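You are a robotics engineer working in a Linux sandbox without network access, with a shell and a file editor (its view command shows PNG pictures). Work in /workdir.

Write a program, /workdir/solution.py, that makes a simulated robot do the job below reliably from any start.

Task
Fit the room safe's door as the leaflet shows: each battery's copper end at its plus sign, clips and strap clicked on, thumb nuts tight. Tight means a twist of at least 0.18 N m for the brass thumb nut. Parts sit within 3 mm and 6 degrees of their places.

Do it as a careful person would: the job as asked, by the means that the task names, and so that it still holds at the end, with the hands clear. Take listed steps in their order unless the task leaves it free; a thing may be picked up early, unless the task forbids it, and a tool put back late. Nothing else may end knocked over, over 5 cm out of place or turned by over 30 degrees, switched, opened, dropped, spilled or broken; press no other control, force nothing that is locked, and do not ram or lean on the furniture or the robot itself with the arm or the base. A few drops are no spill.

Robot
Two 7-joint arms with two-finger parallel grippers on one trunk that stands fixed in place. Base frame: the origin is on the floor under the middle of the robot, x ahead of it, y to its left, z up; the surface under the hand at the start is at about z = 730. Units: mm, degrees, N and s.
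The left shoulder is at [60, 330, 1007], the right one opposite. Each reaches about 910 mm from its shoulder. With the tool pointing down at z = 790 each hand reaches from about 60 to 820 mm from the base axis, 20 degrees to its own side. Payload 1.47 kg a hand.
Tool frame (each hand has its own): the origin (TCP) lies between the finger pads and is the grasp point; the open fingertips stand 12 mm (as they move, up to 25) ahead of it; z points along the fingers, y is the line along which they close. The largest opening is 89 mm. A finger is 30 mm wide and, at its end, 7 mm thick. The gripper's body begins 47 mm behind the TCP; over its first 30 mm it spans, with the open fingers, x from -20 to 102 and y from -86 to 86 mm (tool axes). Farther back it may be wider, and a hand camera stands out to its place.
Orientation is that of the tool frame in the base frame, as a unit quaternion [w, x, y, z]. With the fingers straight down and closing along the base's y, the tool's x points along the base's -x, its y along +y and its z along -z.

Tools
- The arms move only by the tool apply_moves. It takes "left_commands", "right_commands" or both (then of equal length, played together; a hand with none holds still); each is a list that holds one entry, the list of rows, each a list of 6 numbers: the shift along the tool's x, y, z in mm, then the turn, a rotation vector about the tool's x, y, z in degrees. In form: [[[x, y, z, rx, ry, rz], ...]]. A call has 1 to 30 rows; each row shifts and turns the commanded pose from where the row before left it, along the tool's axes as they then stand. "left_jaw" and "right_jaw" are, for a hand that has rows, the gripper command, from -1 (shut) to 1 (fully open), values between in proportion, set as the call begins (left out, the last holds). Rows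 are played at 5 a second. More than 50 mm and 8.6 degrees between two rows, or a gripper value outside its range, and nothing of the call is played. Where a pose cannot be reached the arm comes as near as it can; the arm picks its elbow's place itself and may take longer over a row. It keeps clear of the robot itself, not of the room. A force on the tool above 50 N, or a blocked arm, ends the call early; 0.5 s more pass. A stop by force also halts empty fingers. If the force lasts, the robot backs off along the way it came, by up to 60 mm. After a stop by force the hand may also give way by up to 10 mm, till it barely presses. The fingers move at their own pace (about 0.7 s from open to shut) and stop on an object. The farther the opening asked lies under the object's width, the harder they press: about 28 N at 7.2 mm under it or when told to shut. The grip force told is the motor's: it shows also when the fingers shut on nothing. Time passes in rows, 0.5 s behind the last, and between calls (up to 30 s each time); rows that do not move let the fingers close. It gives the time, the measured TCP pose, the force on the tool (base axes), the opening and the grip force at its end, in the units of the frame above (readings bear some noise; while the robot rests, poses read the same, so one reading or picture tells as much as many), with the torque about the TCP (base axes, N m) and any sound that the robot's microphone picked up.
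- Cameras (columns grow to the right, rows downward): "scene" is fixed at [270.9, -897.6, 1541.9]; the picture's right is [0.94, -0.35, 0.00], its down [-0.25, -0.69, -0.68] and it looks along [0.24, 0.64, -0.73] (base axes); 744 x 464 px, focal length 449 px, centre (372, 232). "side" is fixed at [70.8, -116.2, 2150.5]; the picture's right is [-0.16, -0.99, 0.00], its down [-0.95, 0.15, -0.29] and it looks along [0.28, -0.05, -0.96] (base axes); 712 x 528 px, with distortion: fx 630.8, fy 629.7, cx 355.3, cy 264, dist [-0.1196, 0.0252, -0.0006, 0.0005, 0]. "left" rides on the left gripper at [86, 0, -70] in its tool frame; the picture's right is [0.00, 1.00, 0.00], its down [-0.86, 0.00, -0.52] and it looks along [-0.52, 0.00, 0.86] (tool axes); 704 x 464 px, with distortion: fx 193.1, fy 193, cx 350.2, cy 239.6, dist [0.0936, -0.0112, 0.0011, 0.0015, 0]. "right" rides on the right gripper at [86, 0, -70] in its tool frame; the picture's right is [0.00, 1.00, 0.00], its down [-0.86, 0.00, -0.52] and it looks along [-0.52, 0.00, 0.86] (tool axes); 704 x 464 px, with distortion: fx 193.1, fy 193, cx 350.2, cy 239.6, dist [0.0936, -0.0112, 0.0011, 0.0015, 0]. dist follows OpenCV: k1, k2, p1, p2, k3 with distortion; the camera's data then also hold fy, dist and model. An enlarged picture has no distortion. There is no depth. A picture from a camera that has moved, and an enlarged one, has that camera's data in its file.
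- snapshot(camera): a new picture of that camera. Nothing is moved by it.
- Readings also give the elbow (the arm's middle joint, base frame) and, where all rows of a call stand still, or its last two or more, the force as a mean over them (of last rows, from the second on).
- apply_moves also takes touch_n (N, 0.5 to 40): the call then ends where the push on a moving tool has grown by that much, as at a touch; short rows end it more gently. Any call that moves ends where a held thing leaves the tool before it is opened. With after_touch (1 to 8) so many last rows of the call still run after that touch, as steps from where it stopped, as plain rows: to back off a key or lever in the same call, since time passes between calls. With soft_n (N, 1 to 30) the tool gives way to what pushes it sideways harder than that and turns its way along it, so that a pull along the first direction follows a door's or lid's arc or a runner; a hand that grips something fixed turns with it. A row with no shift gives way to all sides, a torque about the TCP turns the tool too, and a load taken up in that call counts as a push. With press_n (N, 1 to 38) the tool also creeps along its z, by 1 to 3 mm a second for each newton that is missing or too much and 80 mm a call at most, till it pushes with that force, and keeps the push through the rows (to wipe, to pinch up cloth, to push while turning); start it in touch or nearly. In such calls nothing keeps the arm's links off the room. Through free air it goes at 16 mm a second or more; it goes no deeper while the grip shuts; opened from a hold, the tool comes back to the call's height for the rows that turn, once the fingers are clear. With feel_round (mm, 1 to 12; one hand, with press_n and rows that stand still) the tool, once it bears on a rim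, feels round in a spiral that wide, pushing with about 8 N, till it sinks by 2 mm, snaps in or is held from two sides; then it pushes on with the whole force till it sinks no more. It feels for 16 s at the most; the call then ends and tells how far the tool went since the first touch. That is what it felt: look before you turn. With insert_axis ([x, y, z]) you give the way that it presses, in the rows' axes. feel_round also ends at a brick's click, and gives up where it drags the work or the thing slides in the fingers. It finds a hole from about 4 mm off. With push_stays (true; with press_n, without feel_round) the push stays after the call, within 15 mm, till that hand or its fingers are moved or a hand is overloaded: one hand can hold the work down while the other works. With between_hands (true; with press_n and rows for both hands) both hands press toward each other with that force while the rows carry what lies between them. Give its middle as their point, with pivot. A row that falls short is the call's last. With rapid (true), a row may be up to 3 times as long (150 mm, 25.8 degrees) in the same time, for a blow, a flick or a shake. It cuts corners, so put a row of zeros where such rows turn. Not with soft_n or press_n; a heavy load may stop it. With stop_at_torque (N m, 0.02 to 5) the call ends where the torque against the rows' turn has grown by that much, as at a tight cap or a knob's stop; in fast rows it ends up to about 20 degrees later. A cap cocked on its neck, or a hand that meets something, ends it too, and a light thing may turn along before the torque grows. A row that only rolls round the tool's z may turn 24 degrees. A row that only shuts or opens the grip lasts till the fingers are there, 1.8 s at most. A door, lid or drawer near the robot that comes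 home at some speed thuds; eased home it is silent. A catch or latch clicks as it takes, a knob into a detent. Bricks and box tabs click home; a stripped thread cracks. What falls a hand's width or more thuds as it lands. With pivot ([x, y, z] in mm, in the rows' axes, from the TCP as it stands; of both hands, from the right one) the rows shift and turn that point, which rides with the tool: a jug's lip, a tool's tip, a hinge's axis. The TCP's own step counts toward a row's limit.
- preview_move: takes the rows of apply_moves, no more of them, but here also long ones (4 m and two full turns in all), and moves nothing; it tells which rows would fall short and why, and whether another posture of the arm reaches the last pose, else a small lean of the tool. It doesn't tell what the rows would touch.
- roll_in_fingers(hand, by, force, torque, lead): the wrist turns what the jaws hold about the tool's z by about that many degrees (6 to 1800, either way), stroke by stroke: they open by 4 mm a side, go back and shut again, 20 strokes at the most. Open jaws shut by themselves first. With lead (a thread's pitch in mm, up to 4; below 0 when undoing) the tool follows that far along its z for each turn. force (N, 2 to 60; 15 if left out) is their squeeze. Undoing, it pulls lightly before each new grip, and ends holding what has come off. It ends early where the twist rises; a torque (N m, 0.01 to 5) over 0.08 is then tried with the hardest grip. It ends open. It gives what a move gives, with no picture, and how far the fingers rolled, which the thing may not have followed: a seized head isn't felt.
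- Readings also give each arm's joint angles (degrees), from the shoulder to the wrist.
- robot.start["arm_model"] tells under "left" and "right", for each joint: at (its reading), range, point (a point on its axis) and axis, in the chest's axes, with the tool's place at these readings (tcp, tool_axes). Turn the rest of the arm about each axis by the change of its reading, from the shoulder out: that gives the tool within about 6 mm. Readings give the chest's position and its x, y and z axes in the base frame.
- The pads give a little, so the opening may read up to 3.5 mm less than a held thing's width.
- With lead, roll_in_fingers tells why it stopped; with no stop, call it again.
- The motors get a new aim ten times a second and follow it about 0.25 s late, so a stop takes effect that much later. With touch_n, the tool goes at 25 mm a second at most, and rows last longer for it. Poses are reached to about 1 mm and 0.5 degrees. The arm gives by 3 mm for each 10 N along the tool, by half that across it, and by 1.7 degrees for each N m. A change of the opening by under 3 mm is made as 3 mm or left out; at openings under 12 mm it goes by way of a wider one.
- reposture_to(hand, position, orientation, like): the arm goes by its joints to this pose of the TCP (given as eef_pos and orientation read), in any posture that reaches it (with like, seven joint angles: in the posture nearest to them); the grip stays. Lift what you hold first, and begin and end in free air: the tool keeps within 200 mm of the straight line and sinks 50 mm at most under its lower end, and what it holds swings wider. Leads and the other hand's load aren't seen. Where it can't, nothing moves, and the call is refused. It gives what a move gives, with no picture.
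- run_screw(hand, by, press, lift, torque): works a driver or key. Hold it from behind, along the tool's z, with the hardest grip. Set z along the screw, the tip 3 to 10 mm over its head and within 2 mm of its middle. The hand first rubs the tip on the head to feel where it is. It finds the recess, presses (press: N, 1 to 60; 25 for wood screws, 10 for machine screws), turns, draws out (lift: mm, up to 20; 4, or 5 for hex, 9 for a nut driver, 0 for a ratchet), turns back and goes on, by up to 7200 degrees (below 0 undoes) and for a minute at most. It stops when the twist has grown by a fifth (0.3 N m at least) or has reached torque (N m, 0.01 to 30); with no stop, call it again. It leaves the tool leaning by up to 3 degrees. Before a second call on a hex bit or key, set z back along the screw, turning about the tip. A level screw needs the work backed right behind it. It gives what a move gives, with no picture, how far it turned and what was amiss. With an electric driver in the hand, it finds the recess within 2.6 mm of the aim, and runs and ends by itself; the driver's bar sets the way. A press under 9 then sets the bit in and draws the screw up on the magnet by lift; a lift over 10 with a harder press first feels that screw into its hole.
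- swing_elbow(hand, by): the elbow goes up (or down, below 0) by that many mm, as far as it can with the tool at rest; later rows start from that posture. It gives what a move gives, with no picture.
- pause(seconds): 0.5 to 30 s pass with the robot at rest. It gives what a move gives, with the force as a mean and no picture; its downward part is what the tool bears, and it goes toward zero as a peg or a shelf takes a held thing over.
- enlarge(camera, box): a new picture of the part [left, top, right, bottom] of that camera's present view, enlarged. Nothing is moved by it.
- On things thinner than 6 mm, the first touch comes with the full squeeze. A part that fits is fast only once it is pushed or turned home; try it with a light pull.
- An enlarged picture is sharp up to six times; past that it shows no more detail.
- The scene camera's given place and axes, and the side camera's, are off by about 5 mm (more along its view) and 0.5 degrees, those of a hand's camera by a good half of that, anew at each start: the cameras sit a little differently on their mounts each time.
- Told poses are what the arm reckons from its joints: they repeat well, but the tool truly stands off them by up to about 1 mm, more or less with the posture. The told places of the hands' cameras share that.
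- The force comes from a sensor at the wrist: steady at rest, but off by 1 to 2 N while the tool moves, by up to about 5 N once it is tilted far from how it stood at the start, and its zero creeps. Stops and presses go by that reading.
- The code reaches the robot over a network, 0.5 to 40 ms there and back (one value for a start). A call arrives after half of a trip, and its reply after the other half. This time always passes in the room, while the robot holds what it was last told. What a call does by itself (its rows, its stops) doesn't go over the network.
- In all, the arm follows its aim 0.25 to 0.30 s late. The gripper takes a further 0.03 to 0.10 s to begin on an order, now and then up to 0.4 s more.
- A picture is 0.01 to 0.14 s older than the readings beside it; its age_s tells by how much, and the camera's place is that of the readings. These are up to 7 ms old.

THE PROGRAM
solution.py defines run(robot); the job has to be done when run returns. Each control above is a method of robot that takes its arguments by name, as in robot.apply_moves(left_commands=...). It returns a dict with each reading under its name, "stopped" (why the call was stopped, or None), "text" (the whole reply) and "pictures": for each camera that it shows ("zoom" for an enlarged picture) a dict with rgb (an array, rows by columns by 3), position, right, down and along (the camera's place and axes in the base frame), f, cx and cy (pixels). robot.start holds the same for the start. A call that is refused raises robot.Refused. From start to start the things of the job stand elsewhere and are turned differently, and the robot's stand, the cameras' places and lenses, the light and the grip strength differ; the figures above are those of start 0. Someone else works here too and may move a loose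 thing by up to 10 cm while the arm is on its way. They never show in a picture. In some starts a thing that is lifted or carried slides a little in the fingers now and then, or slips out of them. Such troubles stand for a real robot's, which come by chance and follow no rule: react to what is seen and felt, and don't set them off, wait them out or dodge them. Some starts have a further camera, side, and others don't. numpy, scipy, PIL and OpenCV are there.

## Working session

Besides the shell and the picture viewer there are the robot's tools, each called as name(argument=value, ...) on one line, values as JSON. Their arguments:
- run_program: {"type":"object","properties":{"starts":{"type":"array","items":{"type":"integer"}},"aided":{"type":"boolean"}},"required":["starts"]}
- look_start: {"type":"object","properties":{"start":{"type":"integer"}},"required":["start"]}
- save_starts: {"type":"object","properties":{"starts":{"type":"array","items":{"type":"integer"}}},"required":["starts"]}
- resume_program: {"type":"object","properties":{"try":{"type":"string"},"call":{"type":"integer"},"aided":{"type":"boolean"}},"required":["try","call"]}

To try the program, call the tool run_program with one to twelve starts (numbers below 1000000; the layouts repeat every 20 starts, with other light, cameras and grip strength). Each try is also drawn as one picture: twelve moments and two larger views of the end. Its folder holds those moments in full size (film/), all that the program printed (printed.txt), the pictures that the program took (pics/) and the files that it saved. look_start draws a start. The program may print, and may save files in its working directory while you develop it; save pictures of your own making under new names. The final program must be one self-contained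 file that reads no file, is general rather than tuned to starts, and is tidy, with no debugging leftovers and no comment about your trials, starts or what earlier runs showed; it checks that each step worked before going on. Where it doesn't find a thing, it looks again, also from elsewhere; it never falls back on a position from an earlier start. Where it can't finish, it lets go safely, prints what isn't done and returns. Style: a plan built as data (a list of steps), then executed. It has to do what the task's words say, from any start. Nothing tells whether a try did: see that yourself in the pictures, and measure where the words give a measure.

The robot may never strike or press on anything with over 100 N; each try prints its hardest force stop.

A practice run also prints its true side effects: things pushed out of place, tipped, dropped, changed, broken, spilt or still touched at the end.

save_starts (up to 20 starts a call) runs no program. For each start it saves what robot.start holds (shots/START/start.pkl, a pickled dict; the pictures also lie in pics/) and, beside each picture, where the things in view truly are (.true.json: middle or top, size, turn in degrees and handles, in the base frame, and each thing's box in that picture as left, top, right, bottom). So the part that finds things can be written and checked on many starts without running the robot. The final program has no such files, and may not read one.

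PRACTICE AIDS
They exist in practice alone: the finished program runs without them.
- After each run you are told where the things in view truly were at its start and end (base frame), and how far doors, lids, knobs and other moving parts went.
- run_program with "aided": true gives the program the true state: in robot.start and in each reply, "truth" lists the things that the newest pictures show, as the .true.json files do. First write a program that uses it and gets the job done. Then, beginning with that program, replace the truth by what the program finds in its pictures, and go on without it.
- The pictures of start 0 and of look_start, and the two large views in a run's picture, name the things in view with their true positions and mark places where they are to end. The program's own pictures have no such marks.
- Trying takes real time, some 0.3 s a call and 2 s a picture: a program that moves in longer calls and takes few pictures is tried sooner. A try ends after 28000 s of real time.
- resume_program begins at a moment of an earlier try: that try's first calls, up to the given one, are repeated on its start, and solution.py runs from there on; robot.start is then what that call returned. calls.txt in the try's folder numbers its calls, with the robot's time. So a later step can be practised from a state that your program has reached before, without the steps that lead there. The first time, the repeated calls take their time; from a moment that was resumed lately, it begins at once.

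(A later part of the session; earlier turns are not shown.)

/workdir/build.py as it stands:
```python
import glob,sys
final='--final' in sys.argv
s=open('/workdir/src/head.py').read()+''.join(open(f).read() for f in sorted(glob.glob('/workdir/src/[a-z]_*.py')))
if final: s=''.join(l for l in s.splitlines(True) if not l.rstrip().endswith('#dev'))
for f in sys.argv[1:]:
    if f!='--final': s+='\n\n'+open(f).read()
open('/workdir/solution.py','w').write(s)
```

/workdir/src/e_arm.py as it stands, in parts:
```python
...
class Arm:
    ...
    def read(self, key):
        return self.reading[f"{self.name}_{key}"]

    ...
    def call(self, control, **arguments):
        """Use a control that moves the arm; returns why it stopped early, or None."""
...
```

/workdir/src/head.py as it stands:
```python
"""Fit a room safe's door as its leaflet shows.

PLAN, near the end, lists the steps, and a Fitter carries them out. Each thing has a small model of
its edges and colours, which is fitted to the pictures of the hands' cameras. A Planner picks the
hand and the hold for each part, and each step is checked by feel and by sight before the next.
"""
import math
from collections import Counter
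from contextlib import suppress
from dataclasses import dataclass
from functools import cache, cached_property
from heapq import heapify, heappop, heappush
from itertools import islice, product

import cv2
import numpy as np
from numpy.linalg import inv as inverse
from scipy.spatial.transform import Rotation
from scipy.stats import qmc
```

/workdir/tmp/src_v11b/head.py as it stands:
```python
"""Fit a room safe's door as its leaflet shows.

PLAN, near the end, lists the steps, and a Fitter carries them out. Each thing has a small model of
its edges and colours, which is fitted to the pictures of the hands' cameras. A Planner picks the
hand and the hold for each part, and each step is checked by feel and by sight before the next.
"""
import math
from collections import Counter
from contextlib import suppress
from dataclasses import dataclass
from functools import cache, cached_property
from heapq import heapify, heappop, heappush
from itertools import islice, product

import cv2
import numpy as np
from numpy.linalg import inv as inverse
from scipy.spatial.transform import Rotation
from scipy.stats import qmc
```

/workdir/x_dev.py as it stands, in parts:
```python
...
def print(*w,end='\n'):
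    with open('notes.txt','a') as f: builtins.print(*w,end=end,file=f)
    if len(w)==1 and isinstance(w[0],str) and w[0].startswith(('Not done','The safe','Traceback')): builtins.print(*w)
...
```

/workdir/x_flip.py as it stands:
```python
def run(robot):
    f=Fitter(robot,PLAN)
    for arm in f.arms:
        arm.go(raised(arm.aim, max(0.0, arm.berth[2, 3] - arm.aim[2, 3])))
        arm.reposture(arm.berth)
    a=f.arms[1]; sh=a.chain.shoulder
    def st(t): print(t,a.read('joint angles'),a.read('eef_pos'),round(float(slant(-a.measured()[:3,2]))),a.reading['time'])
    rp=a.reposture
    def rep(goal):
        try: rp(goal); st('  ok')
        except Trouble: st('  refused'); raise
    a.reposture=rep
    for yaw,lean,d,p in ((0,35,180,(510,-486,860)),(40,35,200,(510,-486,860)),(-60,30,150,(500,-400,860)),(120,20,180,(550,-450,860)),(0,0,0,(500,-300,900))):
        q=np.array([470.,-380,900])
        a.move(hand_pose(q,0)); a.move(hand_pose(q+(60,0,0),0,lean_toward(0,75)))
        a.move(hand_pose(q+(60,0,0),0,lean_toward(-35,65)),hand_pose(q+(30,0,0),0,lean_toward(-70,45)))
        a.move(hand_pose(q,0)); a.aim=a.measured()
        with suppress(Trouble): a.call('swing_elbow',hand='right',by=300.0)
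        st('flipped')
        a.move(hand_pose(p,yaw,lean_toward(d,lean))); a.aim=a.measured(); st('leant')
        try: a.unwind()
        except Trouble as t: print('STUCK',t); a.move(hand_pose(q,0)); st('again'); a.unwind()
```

run_program(starts=[11])

```text
start 11: the program ran to its end; ended at 114 s after 56 calls; force stops 0; side effects: none; picture: runs/031_start11/film.png
truly, at the start (base frame, mm): safe door middle [353.0, -356.0, 750.0], turned -97.0 degrees; locking bar middle [294.0, -593.0, 745.0], turned 54.0 degrees; locking bar middle [509.0, -481.0, 745.0], turned 105.0 degrees; yoke middle [414.0, -607.0, 738.0], turned 104.0 degrees; large gear middle [334.0, -96.0, 738.0], turned 1.0 degrees; small gear middle [493.0, 111.0, 738.0], turned -82.0 degrees; worm motor middle [582.0, 88.0, 740.0], turned -43.0 degrees; circuit board middle [433.0, -138.0, 739.0], turned 167.0 degrees; key barrel middle [278.0, -80.0, 743.0], turned 131.0 degrees; double-a battery middle [408.0, -43.0, 743.0], turned -87.0 degrees; double-a battery middle [441.0, -42.0, 743.0], turned -87.0 degrees; double-a battery middle [563.0, 8.0, 737.0], turned 127.0 degrees; double-a battery middle [511.0, -141.0, 737.0], turned -2.0 degrees; gear bridge middle [387.0, -744.0, 738.0], turned 119.0 degrees; guide clip middle [247.0, -765.0, 737.0], turned -78.0 degrees; guide clip middle [265.0, -706.0, 737.0], turned 97.0 degrees
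truly, at the end (base frame, mm): safe door middle [353.0, -356.0, 750.0], turned -97.0 degrees; locking bar middle [294.0, -593.0, 745.0], turned 54.0 degrees; locking bar middle [509.0, -481.0, 745.0], turned 105.0 degrees; yoke middle [414.0, -607.0, 738.0], turned 104.0 degrees; large gear middle [334.0, -96.0, 738.0], turned 1.0 degrees; small gear middle [493.0, 111.0, 738.0], turned -82.0 degrees; worm motor middle [582.0, 88.0, 740.0], turned -43.0 degrees; circuit board middle [433.0, -138.0, 739.0], turned 167.0 degrees; key barrel middle [278.0, -80.0, 743.0], turned 131.0 degrees; double-a battery middle [408.0, -43.0, 743.0], turned -87.0 degrees; double-a battery middle [441.0, -42.0, 743.0], turned -87.0 degrees; double-a battery middle [563.0, 8.0, 737.0], turned 127.0 degrees; double-a battery middle [511.0, -141.0, 737.0], turned -2.0 degrees; gear bridge middle [387.0, -744.0, 738.0], turned 119.0 degrees; guide clip middle [247.0, -765.0, 737.0], turned -78.0 degrees; guide clip middle [265.0, -706.0, 737.0], turned 97.0 degrees
```

```bash
cd /workdir; cat runs/031_start11/notes.txt | cut -c1-170
```

```text
flipped [144.1, -25.5, -140.8, 100.7, 161.6, -60.1, -170.1] [470.8, -379.4, 900.8] 0 18.4
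leant [151.6, -60.1, -142.2, 58.2, 148.0, -94.8, -175.3] [496.3, -451.1, 872.1] 23 19.8
  unwind [151.6, -60.1, -142.2, 58.2, 148.0, -94.8, -175.3] [317.1, -432.0, 1117.1] [496.3, -451.1, 872.1]
  ok [-25.3, -27.4, -1.0, 123.1, -0.4, 84.3, -1.2] [360.7, -480.3, 1087.2] 0 29.6
flipped [144.6, -25.4, -141.4, 100.8, 161.8, -60.1, -170.3] [469.7, -379.8, 900.1] 0 40.1
leant [135.5, -63.8, -109.6, 76.8, 127.8, -94.6, -175.4] [488.7, -432.3, 878.8] 17 41.6
  unwind [135.5, -63.8, -109.6, 76.8, 127.8, -94.6, -175.4] [288.0, -484.1, 1121.1] [488.7, -432.3, 878.8]
  ok [-26.5, -27.6, 0.0, 123.3, -0.1, 84.2, -1.7] [360.3, -479.9, 1086.9] 0 50.7
flipped [143.9, -26.0, -140.4, 100.5, 161.3, -60.5, -169.6] [470.4, -379.5, 900.4] 0 61.3
leant [160.1, -61.6, -162.4, 52.5, 174.8, -94.9, -128.2] [499.1, -399.6, 860.9] 29 64.2
  unwind [160.1, -61.6, -162.4, 52.5, 174.8, -94.9, -128.2] [330.0, -410.8, 1102.0] [499.1, -399.6, 860.9]
  ok [-26.3, -27.5, -0.4, 123.2, 0.1, 84.4, -1.5] [360.0, -480.1, 1086.8] 0 74.5
flipped [145.0, -25.4, -142.0, 100.8, 161.8, -60.0, -170.5] [469.6, -380.4, 899.5] 0 85.0
leant [121.4, -79.2, -79.7, 98.9, 107.4, -94.6, -175.2] [494.3, -401.6, 886.5] 6 87.5
  unwind [121.4, -79.2, -79.7, 98.9, 107.4, -94.6, -175.2] [253.0, -546.9, 1071.0] [494.3, -401.6, 886.5]
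  ok [-27.3, -27.5, 0.5, 123.2, 0.3, 84.3, -1.7] [360.0, -480.3, 1087.0] 0 95.5
flipped [139.5, -27.6, -133.9, 101.0, 157.4, -61.0, -166.7] [470.4, -380.0, 900.0] 0 105.8
leant [146.1, -38.5, -121.5, 94.3, 144.8, -67.6, -147.0] [499.8, -300.1, 900.0] 0 106.8
  unwind [146.1, -38.5, -121.5, 94.3, 144.8, -67.6, -147.0] [253.9, -406.8, 1219.0] [499.8, -300.1, 900.0]
  ok [-27.2, -27.5, 0.3, 123.3, 0.2, 84.3, -2.0] [359.9, -480.7, 1086.7] 0 113.6
```

```bash
cd /workdir && python - <<'EOF'
s=open('x_flip.py').read()
s=s.replace("""        st('flipped')
""","""        x,y,z,w=Rotation.from_matrix(a.aim[:3,:3]).as_quat().tolist()
        with suppress(Trouble): a.call('reposture_to',hand='right',position=a.aim[:3,3].tolist(),orientation=[w,x,y,z],like=[-20,20,15,100,165,-60,-165])
        st('flipped')
""")
open('x_flip.py','w').write(s)
EOF
python build.py x_dev.py x_flip.py
```

```text
(no output)
```

run_program(starts=[11])

```text
start 11: the program ran to its end; ended at 132 s after 62 calls; force stops 0; side effects: none; picture: runs/032_start11/film.png
truly, at the start (base frame, mm): safe door middle [353.0, -356.0, 750.0], turned -97.0 degrees; locking bar middle [294.0, -593.0, 745.0], turned 54.0 degrees; locking bar middle [509.0, -481.0, 745.0], turned 105.0 degrees; yoke middle [414.0, -607.0, 738.0], turned 104.0 degrees; large gear middle [334.0, -96.0, 738.0], turned 1.0 degrees; small gear middle [493.0, 111.0, 738.0], turned -82.0 degrees; worm motor middle [582.0, 88.0, 740.0], turned -43.0 degrees; circuit board middle [433.0, -138.0, 739.0], turned 167.0 degrees; key barrel middle [278.0, -80.0, 743.0], turned 131.0 degrees; double-a battery middle [408.0, -43.0, 743.0], turned -87.0 degrees; double-a battery middle [441.0, -42.0, 743.0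], turned -87.0 degrees; double-a battery middle [563.0, 8.0, 737.0], turned 127.0 degrees; double-a battery middle [511.0, -141.0, 737.0], turned -2.0 degrees; gear bridge middle [387.0, -744.0, 738.0], turned 119.0 degrees; guide clip middle [247.0, -765.0, 737.0], turned -78.0 degrees; guide clip middle [265.0, -706.0, 737.0], turned 97.0 degrees
truly, at the end (base frame, mm): safe door middle [353.0, -356.0, 750.0], turned -97.0 degrees; locking bar middle [294.0, -593.0, 745.0], turned 54.0 degrees; locking bar middle [509.0, -481.0, 745.0], turned 105.0 degrees; yoke middle [414.0, -607.0, 738.0], turned 104.0 degrees; large gear middle [334.0, -96.0, 738.0], turned 1.0 degrees; small gear middle [493.0, 111.0, 738.0], turned -82.0 degrees; worm motor middle [582.0, 88.0, 740.0], turned -43.0 degrees; circuit board middle [433.0, -138.0, 739.0], turned 167.0 degrees; key barrel middle [278.0, -80.0, 743.0], turned 131.0 degrees; double-a battery middle [408.0, -43.0, 743.0], turned -87.0 degrees; double-a battery middle [441.0, -42.0, 743.0], turned -87.0 degrees; double-a battery middle [563.0, 8.0, 737.0], turned 127.0 degrees; double-a battery middle [511.0, -141.0, 737.0], turned -2.0 degrees; gear bridge middle [387.0, -744.0, 738.0], turned 119.0 degrees; guide clip middle [247.0, -765.0, 737.0], turned -78.0 degrees; guide clip middle [265.0, -706.0, 737.0], turned 97.0 degrees
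```

```bash
cd /workdir; cat runs/032_start11/notes.txt | cut -c1-170
```

```text
flipped [-30.3, 23.9, 31.2, 100.4, 165.8, -59.3, -174.1] [470.5, -379.8, 900.6] 0 22.6
leant [-28.0, 59.7, 36.9, 58.3, 148.7, -94.5, -175.6] [496.9, -450.6, 873.0] 23 23.9
  unwind [-28.0, 59.7, 36.9, 58.3, 148.7, -94.5, -175.6] [316.8, -431.0, 1119.2] [496.9, -450.6, 873.0]
  ok [-26.0, -27.8, -0.5, 123.5, -0.1, 84.2, -1.5] [359.4, -480.1, 1087.2] 0 32.7
flipped [-33.3, 25.1, 35.5, 100.2, 163.5, -60.0, -171.9] [470.6, -379.5, 899.8] 0 47.3
leant [-44.3, 63.5, 70.2, 77.0, 127.8, -94.6, -175.3] [488.2, -432.2, 879.1] 17 48.9
  unwind [-44.3, 63.5, 70.2, 77.0, 127.8, -94.6, -175.3] [288.0, -483.1, 1122.1] [488.2, -432.2, 879.1]
  ok [-25.8, -27.7, -0.7, 123.4, -0.2, 84.2, -1.2] [359.4, -480.2, 1087.2] 0 57.5
flipped [-30.4, 24.5, 31.7, 100.1, 165.3, -60.0, -174.1] [469.8, -379.7, 899.9] 0 72.3
leant [-19.8, 61.9, 17.4, 52.2, 175.1, -95.0, -127.7] [499.3, -399.3, 860.1] 29 75.1
  unwind [-19.8, 61.9, 17.4, 52.2, 175.1, -95.0, -127.7] [331.1, -411.0, 1100.8] [499.3, -399.3, 860.1]
  ok [-25.1, -27.4, -1.1, 123.2, -0.6, 84.4, -1.0] [359.9, -480.4, 1087.0] 0 84.8
flipped [-30.7, 24.3, 31.7, 100.2, 165.6, -59.5, -174.1] [471.1, -379.5, 900.1] 0 99.5
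leant [-58.4, 79.2, 100.4, 98.4, 107.5, -94.8, -175.3] [495.8, -402.0, 887.8] 6 101.4
  unwind [-58.4, 79.2, 100.4, 98.4, 107.5, -94.8, -175.3] [253.9, -546.9, 1071.0] [495.8, -402.0, 887.8]
  ok [-26.0, -27.8, -0.6, 123.5, -0.1, 84.2, -1.3] [359.1, -480.1, 1087.3] 0 109.4
flipped [-30.4, 24.1, 31.4, 100.5, 165.7, -59.5, -174.3] [469.5, -379.6, 899.6] 0 124.2
leant [-27.4, 33.8, 46.8, 93.5, 153.0, -64.6, -153.4] [500.2, -300.5, 898.7] 0 125.2
  unwind [-27.4, 33.8, 46.8, 93.5, 153.0, -64.6, -153.4] [249.0, -385.1, 1229.9] [500.2, -300.5, 898.7]
  ok [-26.3, -27.9, -0.1, 123.7, -0.1, 84.0, -1.3] [359.7, -479.7, 1086.7] 0 131.8
```

```bash
cd /workdir && python - <<'EOF'
import re,glob,numpy as np
for d in sorted(glob.glob('runs/027*/replies.txt')):
    t=open(d).read()
    for side in('left','right'):
        J=np.array([eval(m) for m in re.findall(side+r'_joint angles: (\[.*\])',t)])
        print(d,side,len(J),'j6<0',(J[:,5]<0).sum(),'j6<8',(J[:,5]<8).sum(),'|j5|>85',(abs(J[:,4])>85).sum(),'|j1|>160',(abs(J[:,0])>160).sum(),'|j3|>160',(abs(J[:,2])>160).sum(), J[:,5].min())
EOF
grep -c unwind runs/02[0-7]*/notes.txt | grep -v ":0"
```

```text
runs/027_start60/replies.txt left 263 j6<0 0 j6<8 0 |j5|>85 0 |j1|>160 0 |j3|>160 0 39.7
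runs/027_start60/replies.txt right 263 j6<0 0 j6<8 0 |j5|>85 0 |j1|>160 0 |j3|>160 0 22.3
runs/027_start62/replies.txt left 427 j6<0 0 j6<8 0 |j5|>85 0 |j1|>160 0 |j3|>160 0 27.0
runs/027_start62/replies.txt right 427 j6<0 0 j6<8 0 |j5|>85 0 |j1|>160 0 |j3|>160 1 21.3
runs/027_start63/replies.txt left 444 j6<0 0 j6<8 0 |j5|>85 0 |j1|>160 0 |j3|>160 0 26.1
runs/027_start63/replies.txt right 444 j6<0 0 j6<8 0 |j5|>85 0 |j1|>160 0 |j3|>160 0 20.0
runs/027_start67/replies.txt left 254 j6<0 0 j6<8 0 |j5|>85 0 |j1|>160 0 |j3|>160 0 39.5
runs/027_start67/replies.txt right 254 j6<0 0 j6<8 0 |j5|>85 0 |j1|>160 0 |j3|>160 0 21.1
runs/027_start80/replies.txt left 402 j6<0 0 j6<8 0 |j5|>85 0 |j1|>160 0 |j3|>160 0 30.0
runs/027_start80/replies.txt right 402 j6<0 0 j6<8 0 |j5|>85 0 |j1|>160 0 |j3|>160 0 21.9
runs/027_start86/replies.txt left 243 j6<0 0 j6<8 0 |j5|>85 0 |j1|>160 0 |j3|>160 0 19.2
runs/027_start86/replies.txt right 243 j6<0 0 j6<8 0 |j5|>85 0 |j1|>160 0 |j3|>160 0 20.2
runs/023_start0/notes.txt:1
runs/023_start1/notes.txt:1
runs/023_start3/notes.txt:1
runs/024_start7/notes.txt:2
```

```bash
cd /workdir && cat src/e_arm.py
```

```text
# ---------------------------------------------------------------- arms

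class Trouble(Exception):
    """A step went otherwise than planned."""


class DoorMoved(Trouble):
    """The door has to be found anew."""


class Lost(Trouble):
    """A search of the whole table was in vain."""


def lens_pose(eye, yaw, pitch):
    """The tool pose whose camera, at eye, has its clear view pitched so far from straight down."""
    tool = hand_pose((0, 0, 0), yaw, lean_toward(yaw, pitch + 12))
    return shifted(tool, np.array(eye) - carry(tool, CAMERA_IN_TOOL[:3, 3]))


class Arm:
    """One arm with its gripper and its camera."""

    CLEAR_VIEW = (174, 50, 526, 282)

    def __init__(self, robot, name):
        self.robot, self.name = robot, name
        self.reading = robot.start
        chest = pose(robot.start["chest position"])
        chest[:3, :3] = np.array(robot.start["chest axes"]).T
        self.chain = Chain(robot.start["arm_model"][name], chest)
        self.lens = robot.start["pictures"][name]
        self.mount, self.calibrated = np.eye(4), False
        self.tables = []  # The table's colour in each wide view.
        self.aim = self.measured()
        outward = np.sign(self.chain.shoulder[1])
        self.berth = hand_pose(self.chain.shoulder + (300, 150 * outward, 80), 25 * outward)
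        self.load = None  # What it holds, posed in the tool's frame.
        self.grip = 0.0
        self.heard = ""

    @property
    def parked(self):
        return np.linalg.norm(self.aim[:3, 3] - self.berth[:3, 3]) < 10

    @property
    def holding(self):
        return self.read("width") > max(self.grip - 4.5, 0.8)

    @property
    def wound(self):
        """Whether the forearm has rolled over, though the tool points down."""
        return slant(-self.aim[:3, 2]) < 15 and abs(self.read("joint angles")[4]) > 85

    def read(self, key):
        return self.reading[f"{self.name}_{key}"]

    def measured(self):
        w, x, y, z = self.read("orientation")
        tool = pose(self.read("eef_pos"))
        tool[:3, :3] = Rotation.from_quat([x, y, z, w]).as_matrix()
        return tool

    def reaches(self, tool, wrist_bend=-90.0):
        """Whether the arm reaches a pose, with its wrist bent down by at least so much."""
        joints = self.chain.solve(tool) if abs(self.chain.wrist_turn(tool)) < 160 else None
        return joints is not None and joints[5] > wrist_bend

    def crosses(self, tools):
        """Whether the wrist would come near the other arm in its berth."""
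        wrist = tools[..., :3, 3] - tools[..., :3, 2] * self.chain.hand
        shoulder, berth = (point * (1, -1, 1) for point in (self.chain.shoulder, self.berth[:3, 3]))
        inward = unit(np.cross(UP, berth - shoulder)) * np.sign(self.chain.shoulder[1])
        return (wrist - shoulder) @ inward < 200

    def call(self, control, **arguments):
        """Use a control that moves the arm; returns why it stopped early, or None."""
        try:
            self.reading = getattr(self.robot, control)(**arguments)
        except self.robot.Refused as refusal:
            self.aim = self.measured()
            raise Trouble(f"{control} was refused ({refusal})") from refusal
        with open("replies.txt", "a") as file: file.write(f"{control} {str(arguments)[-300:]}\n{self.reading['text']}\n\n")  #dev
        self.heard += "".join(line for line in self.reading["text"].splitlines() if "heard" in line)
        if self.reading["stopped"] or control != "apply_moves":
            self.aim = self.measured()
        return self.reading["stopped"]

    def between(self, start, goal, step=48.0):
        """Poses along a straight way, turning the way that the wrist's range allows."""
        (yaw, lean), (last_yaw, last_lean) = yaw_and_lean(start), yaw_and_lean(goal)
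        lean, last_lean = turn(-UP * yaw) @ lean, turn(-UP * last_yaw) @ last_lean
        twist = (wrap(self.chain.azimuth(goal) - self.chain.azimuth(start))
                 + self.chain.wrist_turn(goal) - self.chain.wrist_turn(start))
        twist = wrap(twist) if abs(wrap(twist)) < 15 else twist
        count = math.ceil(max(np.linalg.norm(goal[:3, 3] - start[:3, 3]) / step,
                              (abs(twist) + np.linalg.norm(last_lean - lean)) / 8.4, 1))
        return [flat(*(start[:3, 3] * (1 - t) + goal[:3, 3] * t), yaw + twist * t)
                @ hand_pose((0, 0, 0), 0, lean * (1 - t) + last_lean * t)
                for t in np.arange(1, count + 1) / count]

    def play(self, poses, width=None, **options):
        """Go through poses, a row each; returns why the arm stopped short, or None."""
        changes = [inverse(here) @ there for here, there in zip([self.aim, *poses], poses)]
        rows = [[*change[:3, 3].tolist(), *turn_of(change).tolist()] for change in changes]
        if width is not None:
            options[f"{self.name}_jaw"] = float(np.clip(width / 44.5 - 1, -1, 1))
        self.aim = poses[-1]
        for first in range(0, len(rows), 30):
            if self.call("apply_moves", **{f"{self.name}_commands": [rows[first:first + 30]]}, **options):
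                return self.reading["stopped"]
        return None

    def move(self, *goals, step=48.0, **options):
        """Go through poses in straight lines; returns why the arm stopped short, or None."""
        return self.play([tool for start, goal in zip([self.aim, *goals], goals)
                          for tool in self.between(start, goal, step)], **options)

    def go(self, *goals, **options):
        """Move through free air, make sure of having got there, and learn from what is missing."""
        for way in (goals, goals[-1:]):
            stopped = self.move(*way, **options)
            miss = inverse(self.aim) @ self.measured()
            shift, angle = np.linalg.norm(miss[:3, 3]), np.linalg.norm(turn_of(miss))
            if shift > 2 and np.linalg.norm(self.read("contact_force")) > 8:
                raise Trouble(f"the {self.name} hand has met something")
            share = 1.0 if shift > 2 or angle > 1 else 0.4
            self.aim = self.aim @ pose(miss[:3, 3] * share, turn_of(miss) * share)
            if stopped:
                break
            if shift < 5 and angle < 3:
                return
            note("  missed", miss[:3, 3], turn_of(miss), self.reading["text"].replace("\n", " | "))  #dev
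        if not stopped:
            self.unwind()
        raise Trouble(f"the {self.name} arm didn't get there ({stopped or 'out of reach'})")

    def roll(self, angle):
        """Turn about the tool's own z."""
        count = math.ceil(abs(angle) / 20) or 1
        self.play([self.aim @ flat(0, 0, 0, angle * (k + 1) / count) for k in range(count)])

    def set_width(self, width):
        self.play([self.aim], width=width)

    def reposture(self, goal):
        """Go to a pose in free air by the joints, with the elbow up."""
        x, y, z, w = Rotation.from_matrix(goal[:3, :3]).as_quat().tolist()
        self.call("reposture_to", hand=self.name, position=goal[:3, 3].tolist(),
                  orientation=[w, x, y, z], like=self.chain.solve(goal).tolist())

    def unwind(self):
        """Get out of an awkward posture: elbow up, hand up, and to the berth by the joints."""
        note("  unwind", self.read("joint angles"), self.read("elbow"), self.read("eef_pos"))  #dev
        with suppress(Trouble):
            self.call("swing_elbow", hand=self.name, by=300.0)
        for _ in range(5):
            if self.aim[2, 3] < TABLE + 170:
                self.move(raised(self.aim, TABLE + 190 - self.aim[2, 3]), step=12)
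                self.aim = self.measured()
        try:
            self.reposture(self.berth)
        except Trouble:
            # With the hand low and near, a wrist that has flipped over has less far to swing.
            near = hand_pose(self.chain.shoulder * (1, 0.7, 0) + (350, 0, TABLE + 190), 0)
            self.move(near)
            self.reposture(near)
            self.reposture(self.berth)

    def lift_elbow(self):
        """Bring the elbow back up if it has drifted aside."""
        joints = self.chain.solve(self.aim)
        if joints is not None:
            elbow = self.chain.forward(joints)[1][3]
            if np.linalg.norm(elbow - self.read("elbow")) > 90 and elbow[2] > self.read("elbow")[2] + 10:
                before = self.read("elbow"), self.read("joint angles")  #dev
                self.call("swing_elbow", hand=self.name, by=float(elbow[2] - self.read("elbow")[2]))
                note("  elbow", before, elbow, self.read("elbow"), self.read("joint angles"))  #dev

    def look(self, box=CLEAR_VIEW):
        data = self.robot.enlarge(camera=self.name, box=[int(side) for side in box])["pictures"]["zoom"]
        if box is self.CLEAR_VIEW or not self.tables:
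            self.tables.append(table_colour(data["rgb"]))
        hand = fingers(round(self.read("width")))
        picture = Picture(data, self.mount, [hand], np.median(self.tables, axis=0))
        keep(picture, data, self)  #dev
        return picture

    def look_at(self, points, margin):
        """An enlarged picture of some points and of so many mm round them."""
        lens, local = self.lens, carry(inverse(self.measured() @ CAMERA_IN_TOOL @ self.mount), points)
        matrix = np.array([[lens["f"], 0, lens["cx"]], [0, lens["fy"], lens["cy"]], [0, 0, 1]])
        local[:, 2] = np.maximum(local[:, 2], np.linalg.norm(local[:, :2], axis=1) / 1.7)
        pixels = cv2.projectPoints(local, np.zeros(3), np.zeros(3), matrix, np.array(lens["dist"]))[0][:, 0]
        pad, size = margin * lens["f"] / local[:, 2].mean(), np.array(lens["rgb"].shape[1::-1])
        low, high = pixels.min(0) - pad, pixels.max(0) + pad
        half = size * np.clip(((high - low) / size).max(), 1 / 5, 1) / 2
        middle = np.clip((low + high) / 2, half, size - half)
        return self.look([*(middle - half), *(middle + half)])

    def calibrate(self):
        """Learn how the camera sits on its mount, from where it sees its own fingers."""
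        offsets = []
        for width, box in ((30, (280, 250, 420, 342)), (60, (255, 245, 445, 370))):
            self.set_width(width)
            picture = self.look(box)
            picture.screens = []
            frame, score = fit(finger_outline(self.read("width")), picture.tool, [picture],
                               (7, 7, 8, 0.3, 0.3, 0.3), pivot=picture.tool @ pose((0, 0, 15)))
            note("  calib", self.name, score, (inverse(frame) @ picture.tool)[:3, 3], turn_of(inverse(frame) @ picture.tool))  #dev
            if score < 0.7:
                return
            offset = inverse(frame) @ picture.tool
            offsets.append(np.r_[offset[:3, 3], turn_of(offset)])
        mean = np.mean(offsets, axis=0)
        self.mount = inverse(CAMERA_IN_TOOL) @ pose(mean[:3], mean[3:]) @ CAMERA_IN_TOOL
        self.calibrated = True
```

```bash
cd /workdir && cat src/i_work.py
```

```text
# ---------------------------------------------------------------- the work

@dataclass(frozen=True)
class Step:
    """One part to fit."""
    name: str
    kind: Kind
    seat: tuple  # x, y, z and yaw in the door's frame. With no yaw, the plus sign tells it.
    lead: float  # So far over its seat the part may first meet something.
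    finish: str = "rest"
    stand: float = 0.0  # So far over its seat it stands when it is to be finished.
    pushes: tuple = (6, 11)  # The forces that ease it in; more would tip a long part in the fingers.


PLAN = [
    Step("first locking bar", BAR, (113.8, 48, 9, 0), 18.5),
    Step("second locking bar", BAR, (113.8, -48, 9, 0), 18.5),
    Step("first clip", CLIP, (123, 48, 17.8, 0), 10, "click"),
    Step("second clip", CLIP, (123, -48, 17.8, 0), 10, "click"),
    Step("yoke", YOKE, (71.8, 0, 27, 0), 12.5, pushes=(4,)),
    Step("key barrel", BARREL, (-52, 72, 5, 0), 9),
    Step("motor", MOTOR, (-8.8, 34, 5, 0), 5),
    Step("small gear", SMALL_GEAR, (20, -33, 7, 6), 18),
    Step("large gear", LARGE_GEAR, (20, 4, 7.6, 0), 17.5),
    Step("circuit board", BOARD, (-34, -50, 11, 0), 7),
    *(Step(f"battery {n}", BATTERY, (-110, slot, 7.4, None), 9.5, "drop", 4.4)
      for n, slot in enumerate(SLOTS, 1)),
    Step("battery strap", STRAP, (-110, 0, 13.6, 0), 9, "click", 1.0),
    Step("gear bridge", BRIDGE, (20, 0, 27, 0), 13.5, pushes=(4,)),
    Step("first thumb nut", NUT, (20, 72, 31, 0), 9.5, "screw", 6.4),
    Step("second thumb nut", NUT, (20, -72, 31, 0), 9.5, "screw", 6.4),
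]
LEAN_TO_FINISH = {"rest": 40, "drop": 30, "click": 10, "screw": 0}
PROBES = [[np.zeros(3), *(bearing(first + angle) * radius for angle in (0, 180, 90, 270))]
          for first, radius in ((0, 0.9), (45, 1.4))]
TIGHT = 0.3  # N m
ATTEMPTS = 9
TROUBLES = (Trouble, ValueError, IndexError, cv2.error)  # A picture that shows too little spoils the sums.


class Fitter:
    """Carries out a plan, with whichever hand suits each part."""

    def __init__(self, robot, plan):
        self.plan = plan
        self.arms = [Arm(robot, "left"), Arm(robot, "right")]
        self.bench = Bench(Counter(step.kind for step in plan))
        self.planner = Planner(self.bench, self.arms)
        self.lookout = Lookout(self.bench, self.planner)
        self.plus = None
        self.last_seen = None  # Where the part in work was when its exact pose was lost.
        self.finished = set()  # Steps whose part was let go in its seat.
        self.door_known = False

    def seat_of(self, step):
        """A step's seat in the door's frame."""
        x, y, z, yaw = step.seat
        return flat(x, y, z, self.plus[y] if yaw is None else yaw)

    # Taking and leaving

    def take(self, move):
        arm, part, hold = move.arm, move.part, move.hold
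        self.bench.loose.remove(part)
        self.planner.tried.append(hold)
        self.last_seen = part.middle
        hover = self.planner.cruising(backed(part.frame @ hold.tool, 28))
        self.planner.travel(arm, hover, width=hold.width + move.play)
        arm.lift_elbow()
        self.lookout.see_part(arm, part)
        tool = part.frame @ hold.tool
        arm.go(backed(tool, 28))
        if arm.move(tool, step=5, touch_n=6) and np.linalg.norm(arm.aim[:3, 3] - tool[:3, 3]) > 2:
            raise Trouble(f"the fingers met something on their way to the {part.kind.name}")
        arm.grip = hold.width
        arm.set_width(hold.width - 10)
        note("  grip", hold.width, move.play, arm.read("width"), arm.read("grip_force"), arm.read("contact_force"), arm.read("joint angles"), arm.measured()[:3, 3] - tool[:3, 3], tool[:3, 3])  #dev
        if not arm.holding or arm.read("width") > hold.width + 2.5:
            raise Trouble(f"the fingers didn't close on the {part.kind.name}")
        self.lookout.see_grip(arm, part)

    def lift(self, arm):
        """Lift the load gently out of what it may be caught in; tells whether it came free."""
        return not arm.move(raised(arm.aim, 20), step=3, touch_n=12)

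    def let_go(self, arm, play):
        """Open the fingers by play and draw them clear."""
        arm.load, self.last_seen = None, carry(arm.measured(), (0, 0, 20))
        arm.set_width(max(arm.read("width"), arm.grip) + play)
        self.draw_back(arm)

    def draw_back(self, arm):
        back = backed(arm.aim, 28)
        arm.go(back, self.planner.cruising(back), step=20)

    def set_down(self, arm, frame):
        """Leave the load on the table at a pose; tells whether the place was free."""
        kind, tool = arm.load.kind, frame @ inverse(arm.load.frame)
        self.planner.travel(arm, raised(tool, 32))
        if not arm.move(raised(tool, 8), step=5, touch_n=5):
            arm.move(raised(tool, -5), step=1.5, touch_n=3)
        if not arm.holding:
            raise Trouble(f"the {kind.name} has slipped out")
        if arm.aim[2, 3] > tool[2, 3] + 8:
            return False
        self.let_go(arm, 8)
        return True

    def free_hand(self, arm):
        """After a trouble: set down what the hand still holds, and get it clear."""
        if arm.load and arm.holding and (arm.aim[2, 3] > TABLE + 110 or self.lift(arm)):
            kind = arm.load.kind
            arm.go(self.planner.cruising(arm.aim, arm.load))
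            self.lookout.see_load(arm, 15)
            hold = Hold(kind, inverse(arm.load.frame), arm.grip, 0, False)
            part = Thing(kind, arm.aim @ arm.load.frame)
            for frame, _ in islice(self.planner.places(arm, part, hold), 0, 12, 3):
                if self.set_down(arm, frame):
                    return
            raise Trouble(f"there is no place for the {kind.name}")
        if arm.load or lowest(fingers(20), arm.aim) < TABLE + CRUISE - 10:
            taken, slipped = self.last_seen, not arm.holding
            self.let_go(arm, 6 * (arm.read("width") < arm.grip + 3))
            if slipped and taken is not None:
                # The hand has gone on a little since the part fell.
                back = taken - self.last_seen
                self.last_seen += unit(back) * min(np.linalg.norm(back), 45)

    # Fitting

    def line_up(self, arm, step, seat):
        """Bring the load exactly over a seat, given in the door's frame, by pictures of both."""
        def over(height):
            return raised(self.bench.door.frame @ seat, height) @ inverse(arm.load.frame)

        self.planner.travel(arm, self.planner.cruising(over(step.lead + 10), arm.load))
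        for looks in range(4):
            picture, square = self.lookout.see_load(arm, 25)
            if not square:
                raise Trouble(f"the {step.kind.name} has slid in the fingers")
            held = picture.tool @ arm.load.frame
            self.lookout.see_door(picture, 2 if looks else 4, [(step.kind.rough, held)])
            arm.mount = inverse(picture.told) @ picture.camera
            goal = over(step.lead + 4)
            miss = np.abs(outline_of(step.kind, goal @ arm.load.frame) - outline_of(step.kind, held)).max()
            note("  line", round(miss, 2))  #dev
            arm.go(goal, step=25)
            if looks and miss < 2:
                return
        raise Trouble(f"the {step.kind.name} won't line up")

    def lower(self, arm, step, seat, probes):
        """Lower the load into its seat; tells whether it is in. From a rim it hops to the next probe."""
        kind, arm.heard = step.kind, ""
        for count, probe in enumerate(probes):
            # A gear also turns by part of a tooth, so as to mesh.
            spin = kind.period * count * 0.4 % kind.period if 0 < kind.period < 90 else 0
            goal = self.bench.door.frame @ shifted(seat @ flat(0, 0, step.stand, spin), probe)
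            tool = goal @ inverse(arm.load.frame)
            if count:
                clear = raised(arm.aim, 3.5)
                arm.go(clear, raised(tool, clear[2, 3] - tool[2, 3]), step=4)
            for force in step.pushes:
                arm.move(raised(tool, 0 if step.finish == "drop" else -4), step=2, touch_n=force)
                note("  down" if force == step.pushes[0] and not count else f"  again{count}", arm.measured()[:3, 3] - tool[:3, 3], arm.read("contact_force"), arm.heard)  #dev
                if not arm.holding:
                    raise Trouble(f"the {kind.name} has slipped out")
                down = arm.measured()[2, 3] - tool[2, 3] < min(0.36 * (step.lead - step.stand), 4.0)
                if down and (step.finish != "screw" or self.holds_fast(arm)):
                    return True
        return False

    def holds_fast(self, arm):
        """Whether the load stays where it is under a light pull."""
        for _ in range(3):
            pressing, here = arm.read("contact_force")[2] > 2, arm.aim
            stopped = arm.move(raised(here, 5), step=0.5, touch_n=3.5)
            note("  pull", bool(stopped), arm.measured()[:3, 3] - here[:3, 3], arm.read("contact_force"), arm.heard)  #dev
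            if not (stopped and pressing):
                break
        return stopped and arm.holding

    def click(self, arm, step):
        """Push harder and harder till the part snaps on; then try it with a light pull."""
        bottom = raised(arm.aim, -14)
        for force in (12, 15, 18, 21, 24, 28):
            if "snap" not in arm.heard:
                arm.move(bottom, step=1, touch_n=force)
                note("  push", force, arm.measured()[:3, 3] - bottom[:3, 3] - (0, 0, 14), arm.read("contact_force"), arm.heard)  #dev
        if not self.holds_fast(arm):
            raise Trouble(f"the {step.kind.name} didn't click on")

    def screw(self, arm, step):
        """Run a nut down its stud till the twist has risen to tight."""
        arm.load, wrist, stopped = None, arm.read("joint angles")[6], None
        for _ in range(5):
            if not stopped:
                stopped = arm.call("roll_in_fingers", hand=arm.name, by=1800, force=15, torque=TIGHT,
                                   lead=1.0)
                note("  roll", stopped, arm.reading.get("fingers rolled"), arm.read("eef_pos"), arm.read("joint angles"), arm.heard)  #dev
        arm.roll(wrist - arm.read("joint angles")[6])
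        if "torque" not in (stopped or ""):
            raise Trouble(f"the {step.kind.name} didn't get tight ({stopped or 'it goes on turning'})")

    def insert(self, move, step):
        """Take a part to its seat, fasten it and let it go."""
        arm, door = move.arm, self.bench.door
        seat = inverse(door.frame) @ raised(move.goal, -step.stand)
        off = inverse(move.goal) @ move.part.frame
        begun = move.part.perched and in_place(step.kind, raised(off, -off[2, 3]))
        self.take(move)
        if begun:
            seat = min(alike(step.kind, seat),
                       key=lambda frame: np.linalg.norm(door.frame @ frame - move.part.frame))
        elif move.part.perched and not self.lift(arm):
            raise Trouble(f"the {step.kind.name} is caught")
        if not (begun and self.lower(arm, step, seat, PROBES[0][:1])):
            for probes in PROBES:
                self.line_up(arm, step, seat)
                if self.lower(arm, step, seat, probes):
                    break
                if not self.lift(arm):
                    raise Trouble(f"the {step.kind.name} is caught")
            else:
                raise Trouble(f"the {step.kind.name} doesn't go in")
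        if step.finish in ("click", "screw"):
            getattr(self, step.finish)(arm, step)
        self.finished.add(step)
        self.let_go(arm, 0 if step.finish == "screw" else RELEASE - 1)
        picture = arm.look_at(outline_of(step.kind, door.frame @ seat), 25)
        if not self.lookout.is_seated(picture, step.kind, seat):
            raise Trouble(f"the {step.kind.name} doesn't look seated")
        self.tick_off(step)

    def tick_off(self, step):
        self.bench.fitted[step] = Thing(step.kind, self.bench.door.frame @ self.seat_of(step))
        self.last_seen = None
        self.planner.tried.clear()

    # Keeping track

    def find_door(self, but):
        """Look over the table till the door and the leaflet are found, and read the plus signs.

        Parts are noted on the way, but for a kind of which one may lie any way up.
        """
        bench = self.bench
        for views in SURVEYS:
            self.lookout.survey(views, but=but)
            if bench.door and bench.leaflet and (self.plus or not bench.lacking()):
                break
        if not (bench.door and bench.leaflet):
            raise Lost("the door and the leaflet aren't both to be found")
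        self.plus = self.plus or self.lookout.read_plus_signs()
        self.door_known = True

    def looks_seated(self, step):
        seat = self.seat_of(step)
        middle = carry(self.bench.door.frame @ seat, step.kind.middle)
        return any(self.lookout.is_seated(picture, step.kind, seat)
                   for picture in self.lookout.pictures_of(middle, step.kind.size + 25, 2))

    def inspect(self):
        """Look over the parts fitted so far, and take up again the steps that are in doubt."""
        bench = self.bench
        pictures = [picture for x in (-80, 80)
                    for picture in self.lookout.pictures_of(carry(bench.door.frame, (x, 0, 15)), 105, 1)]
        for step in list(bench.fitted):
            part = bench.fitted.pop(step)
            if any(self.lookout.is_seated(picture, step.kind, self.seat_of(step))
                   for picture in sorted(pictures, key=lambda picture: -picture.shows(part))):
                self.tick_off(step)

    def carry_out(self, step):
        """Get a step done, from whatever state it is in; tells whether a part had to be moved."""
        bench = self.bench
        for arm in self.arms:
            self.free_hand(arm)
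        if not self.door_known:
            self.find_door(None if self.last_seen is None else step.kind)
        fastened = step in self.finished or step.finish in ("rest", "drop")
        if step in self.finished:
            if self.looks_seated(step):
                self.tick_off(step)
                return False
            self.finished.discard(step)
            self.last_seen = (bench.door.frame @ self.seat_of(step))[:3, 3]
        for _ in range(5):
            parts = [part for part in bench.loose if part.kind is step.kind]
            if not parts or self.last_seen is not None and bench.lacking()[step.kind]:
                parts = [self.lookout.find(step.kind, self.last_seen)]
            seat = bench.door.frame @ self.seat_of(step)
            if fastened and in_place(step.kind, inverse(seat) @ parts[0].frame):
                bench.loose.remove(parts[0])
                self.tick_off(step)
                return False
            move = self.planner.choose(parts, raised(seat, step.stand), LEAN_TO_FINISH[step.finish])
            if not move:
                self.last_seen = parts[0].middle
                bench.loose.remove(parts[0])
                raise Trouble(f"there is no way to take the {step.kind.name}")
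            note(" direct" if move.to_seat else " ferry", move.arm.name, move.hold.width, round(move.hold.lean), move.play, round(move.cost, 1), move.goal[:3, 3], slant(move.goal[:3, 2]).round(), "pick", slant(-(move.part.frame @ move.hold.tool)[:3, 2]).round(), "put", slant(-(move.goal @ move.hold.tool)[:3, 2]).round())  #dev
            if move.to_seat:
                self.insert(move, step)
                return True
            (self.ferry if move.hold.width else self.roll_over)(move)
        raise Trouble(f"the {step.kind.name} won't come to lie so that it can be fitted")

    def ferry(self, move):
        """Take a part and set it down where, or how, it is better to take."""
        arm = move.arm
        self.take(move)
        if move.part.perched and not self.lift(arm):
            raise Trouble(f"the {move.part.kind.name} is caught")
        self.planner.travel(arm, self.planner.cruising(move.goal @ inverse(arm.load.frame), arm.load))
        self.lookout.see_load(arm, 15)
        if not self.set_down(arm, move.goal):
            raise Trouble(f"something lies where the {move.part.kind.name} was to go")
        if stands(move.part.kind, move.goal):
            self.bench.loose.append(Thing(move.part.kind, move.goal))
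            self.last_seen = None

    def roll_over(self, move):
        """Press on a part with the shut fingertips and roll it along the table."""
        arm, part, tool = move.arm, move.part, move.part.frame @ move.hold.tool
        self.bench.loose.remove(part)
        self.planner.tried.append(move.hold)
        self.last_seen = part.middle
        self.planner.travel(arm, raised(tool, 45), width=0)
        if arm.move(raised(tool, 6), raised(tool, -5), step=4, touch_n=4) and arm.aim[2, 3] < tool[2, 3] + 4:
            pressed, way = raised(arm.aim, -2), bearing(heading(-part.frame[:3, 2]))
            arm.move(pressed, shifted(pressed, way * STROKE), step=2)
        note("  rolled", arm.measured()[:3, 3] - tool[:3, 3], arm.read("contact_force"))  #dev
        self.draw_back(arm)

    def work(self):
        """Do the steps in their order; returns those that aren't done."""
        for arm in self.arms:
            with suppress(Trouble):
                arm.go(raised(arm.aim, max(0.0, arm.berth[2, 3] - arm.aim[2, 3])))
                arm.reposture(arm.berth)
        troubles = Counter()
        while ((left := [step for step in self.plan if step not in self.bench.fitted])
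               and troubles[left[0]] < ATTEMPTS):
            try:
                note("STEP", left[0].name, max(arm.reading["time"] for arm in self.arms))  #dev
                if self.carry_out(left[0]) and (troubles[left[0]] or len(left) == 1):
                    self.inspect()
            except TROUBLES as trouble:
                print(f"{left[0].name}: {trouble}")
                if not isinstance(trouble, Trouble): print(traceback.format_exc())  #dev
                troubles[left[0]] += ATTEMPTS // 2 + 1 if isinstance(trouble, Lost) else 1
                self.door_known &= not isinstance(trouble, DoorMoved) and troubles[left[0]] % 3 > 0
        return left

    def withdraw(self):
        for arm in self.arms:
            try:
                self.free_hand(arm)
                self.planner.park(arm)
            except TROUBLES as trouble:
                print(f"The {arm.name} hand isn't parked: {trouble}")


def run(robot):
    fitter = Fitter(robot, PLAN)
    left = fitter.work()
    fitter.withdraw()
    print("Not done: " + ", ".join(step.name for step in left) if left else "The safe's door is fitted.")
```

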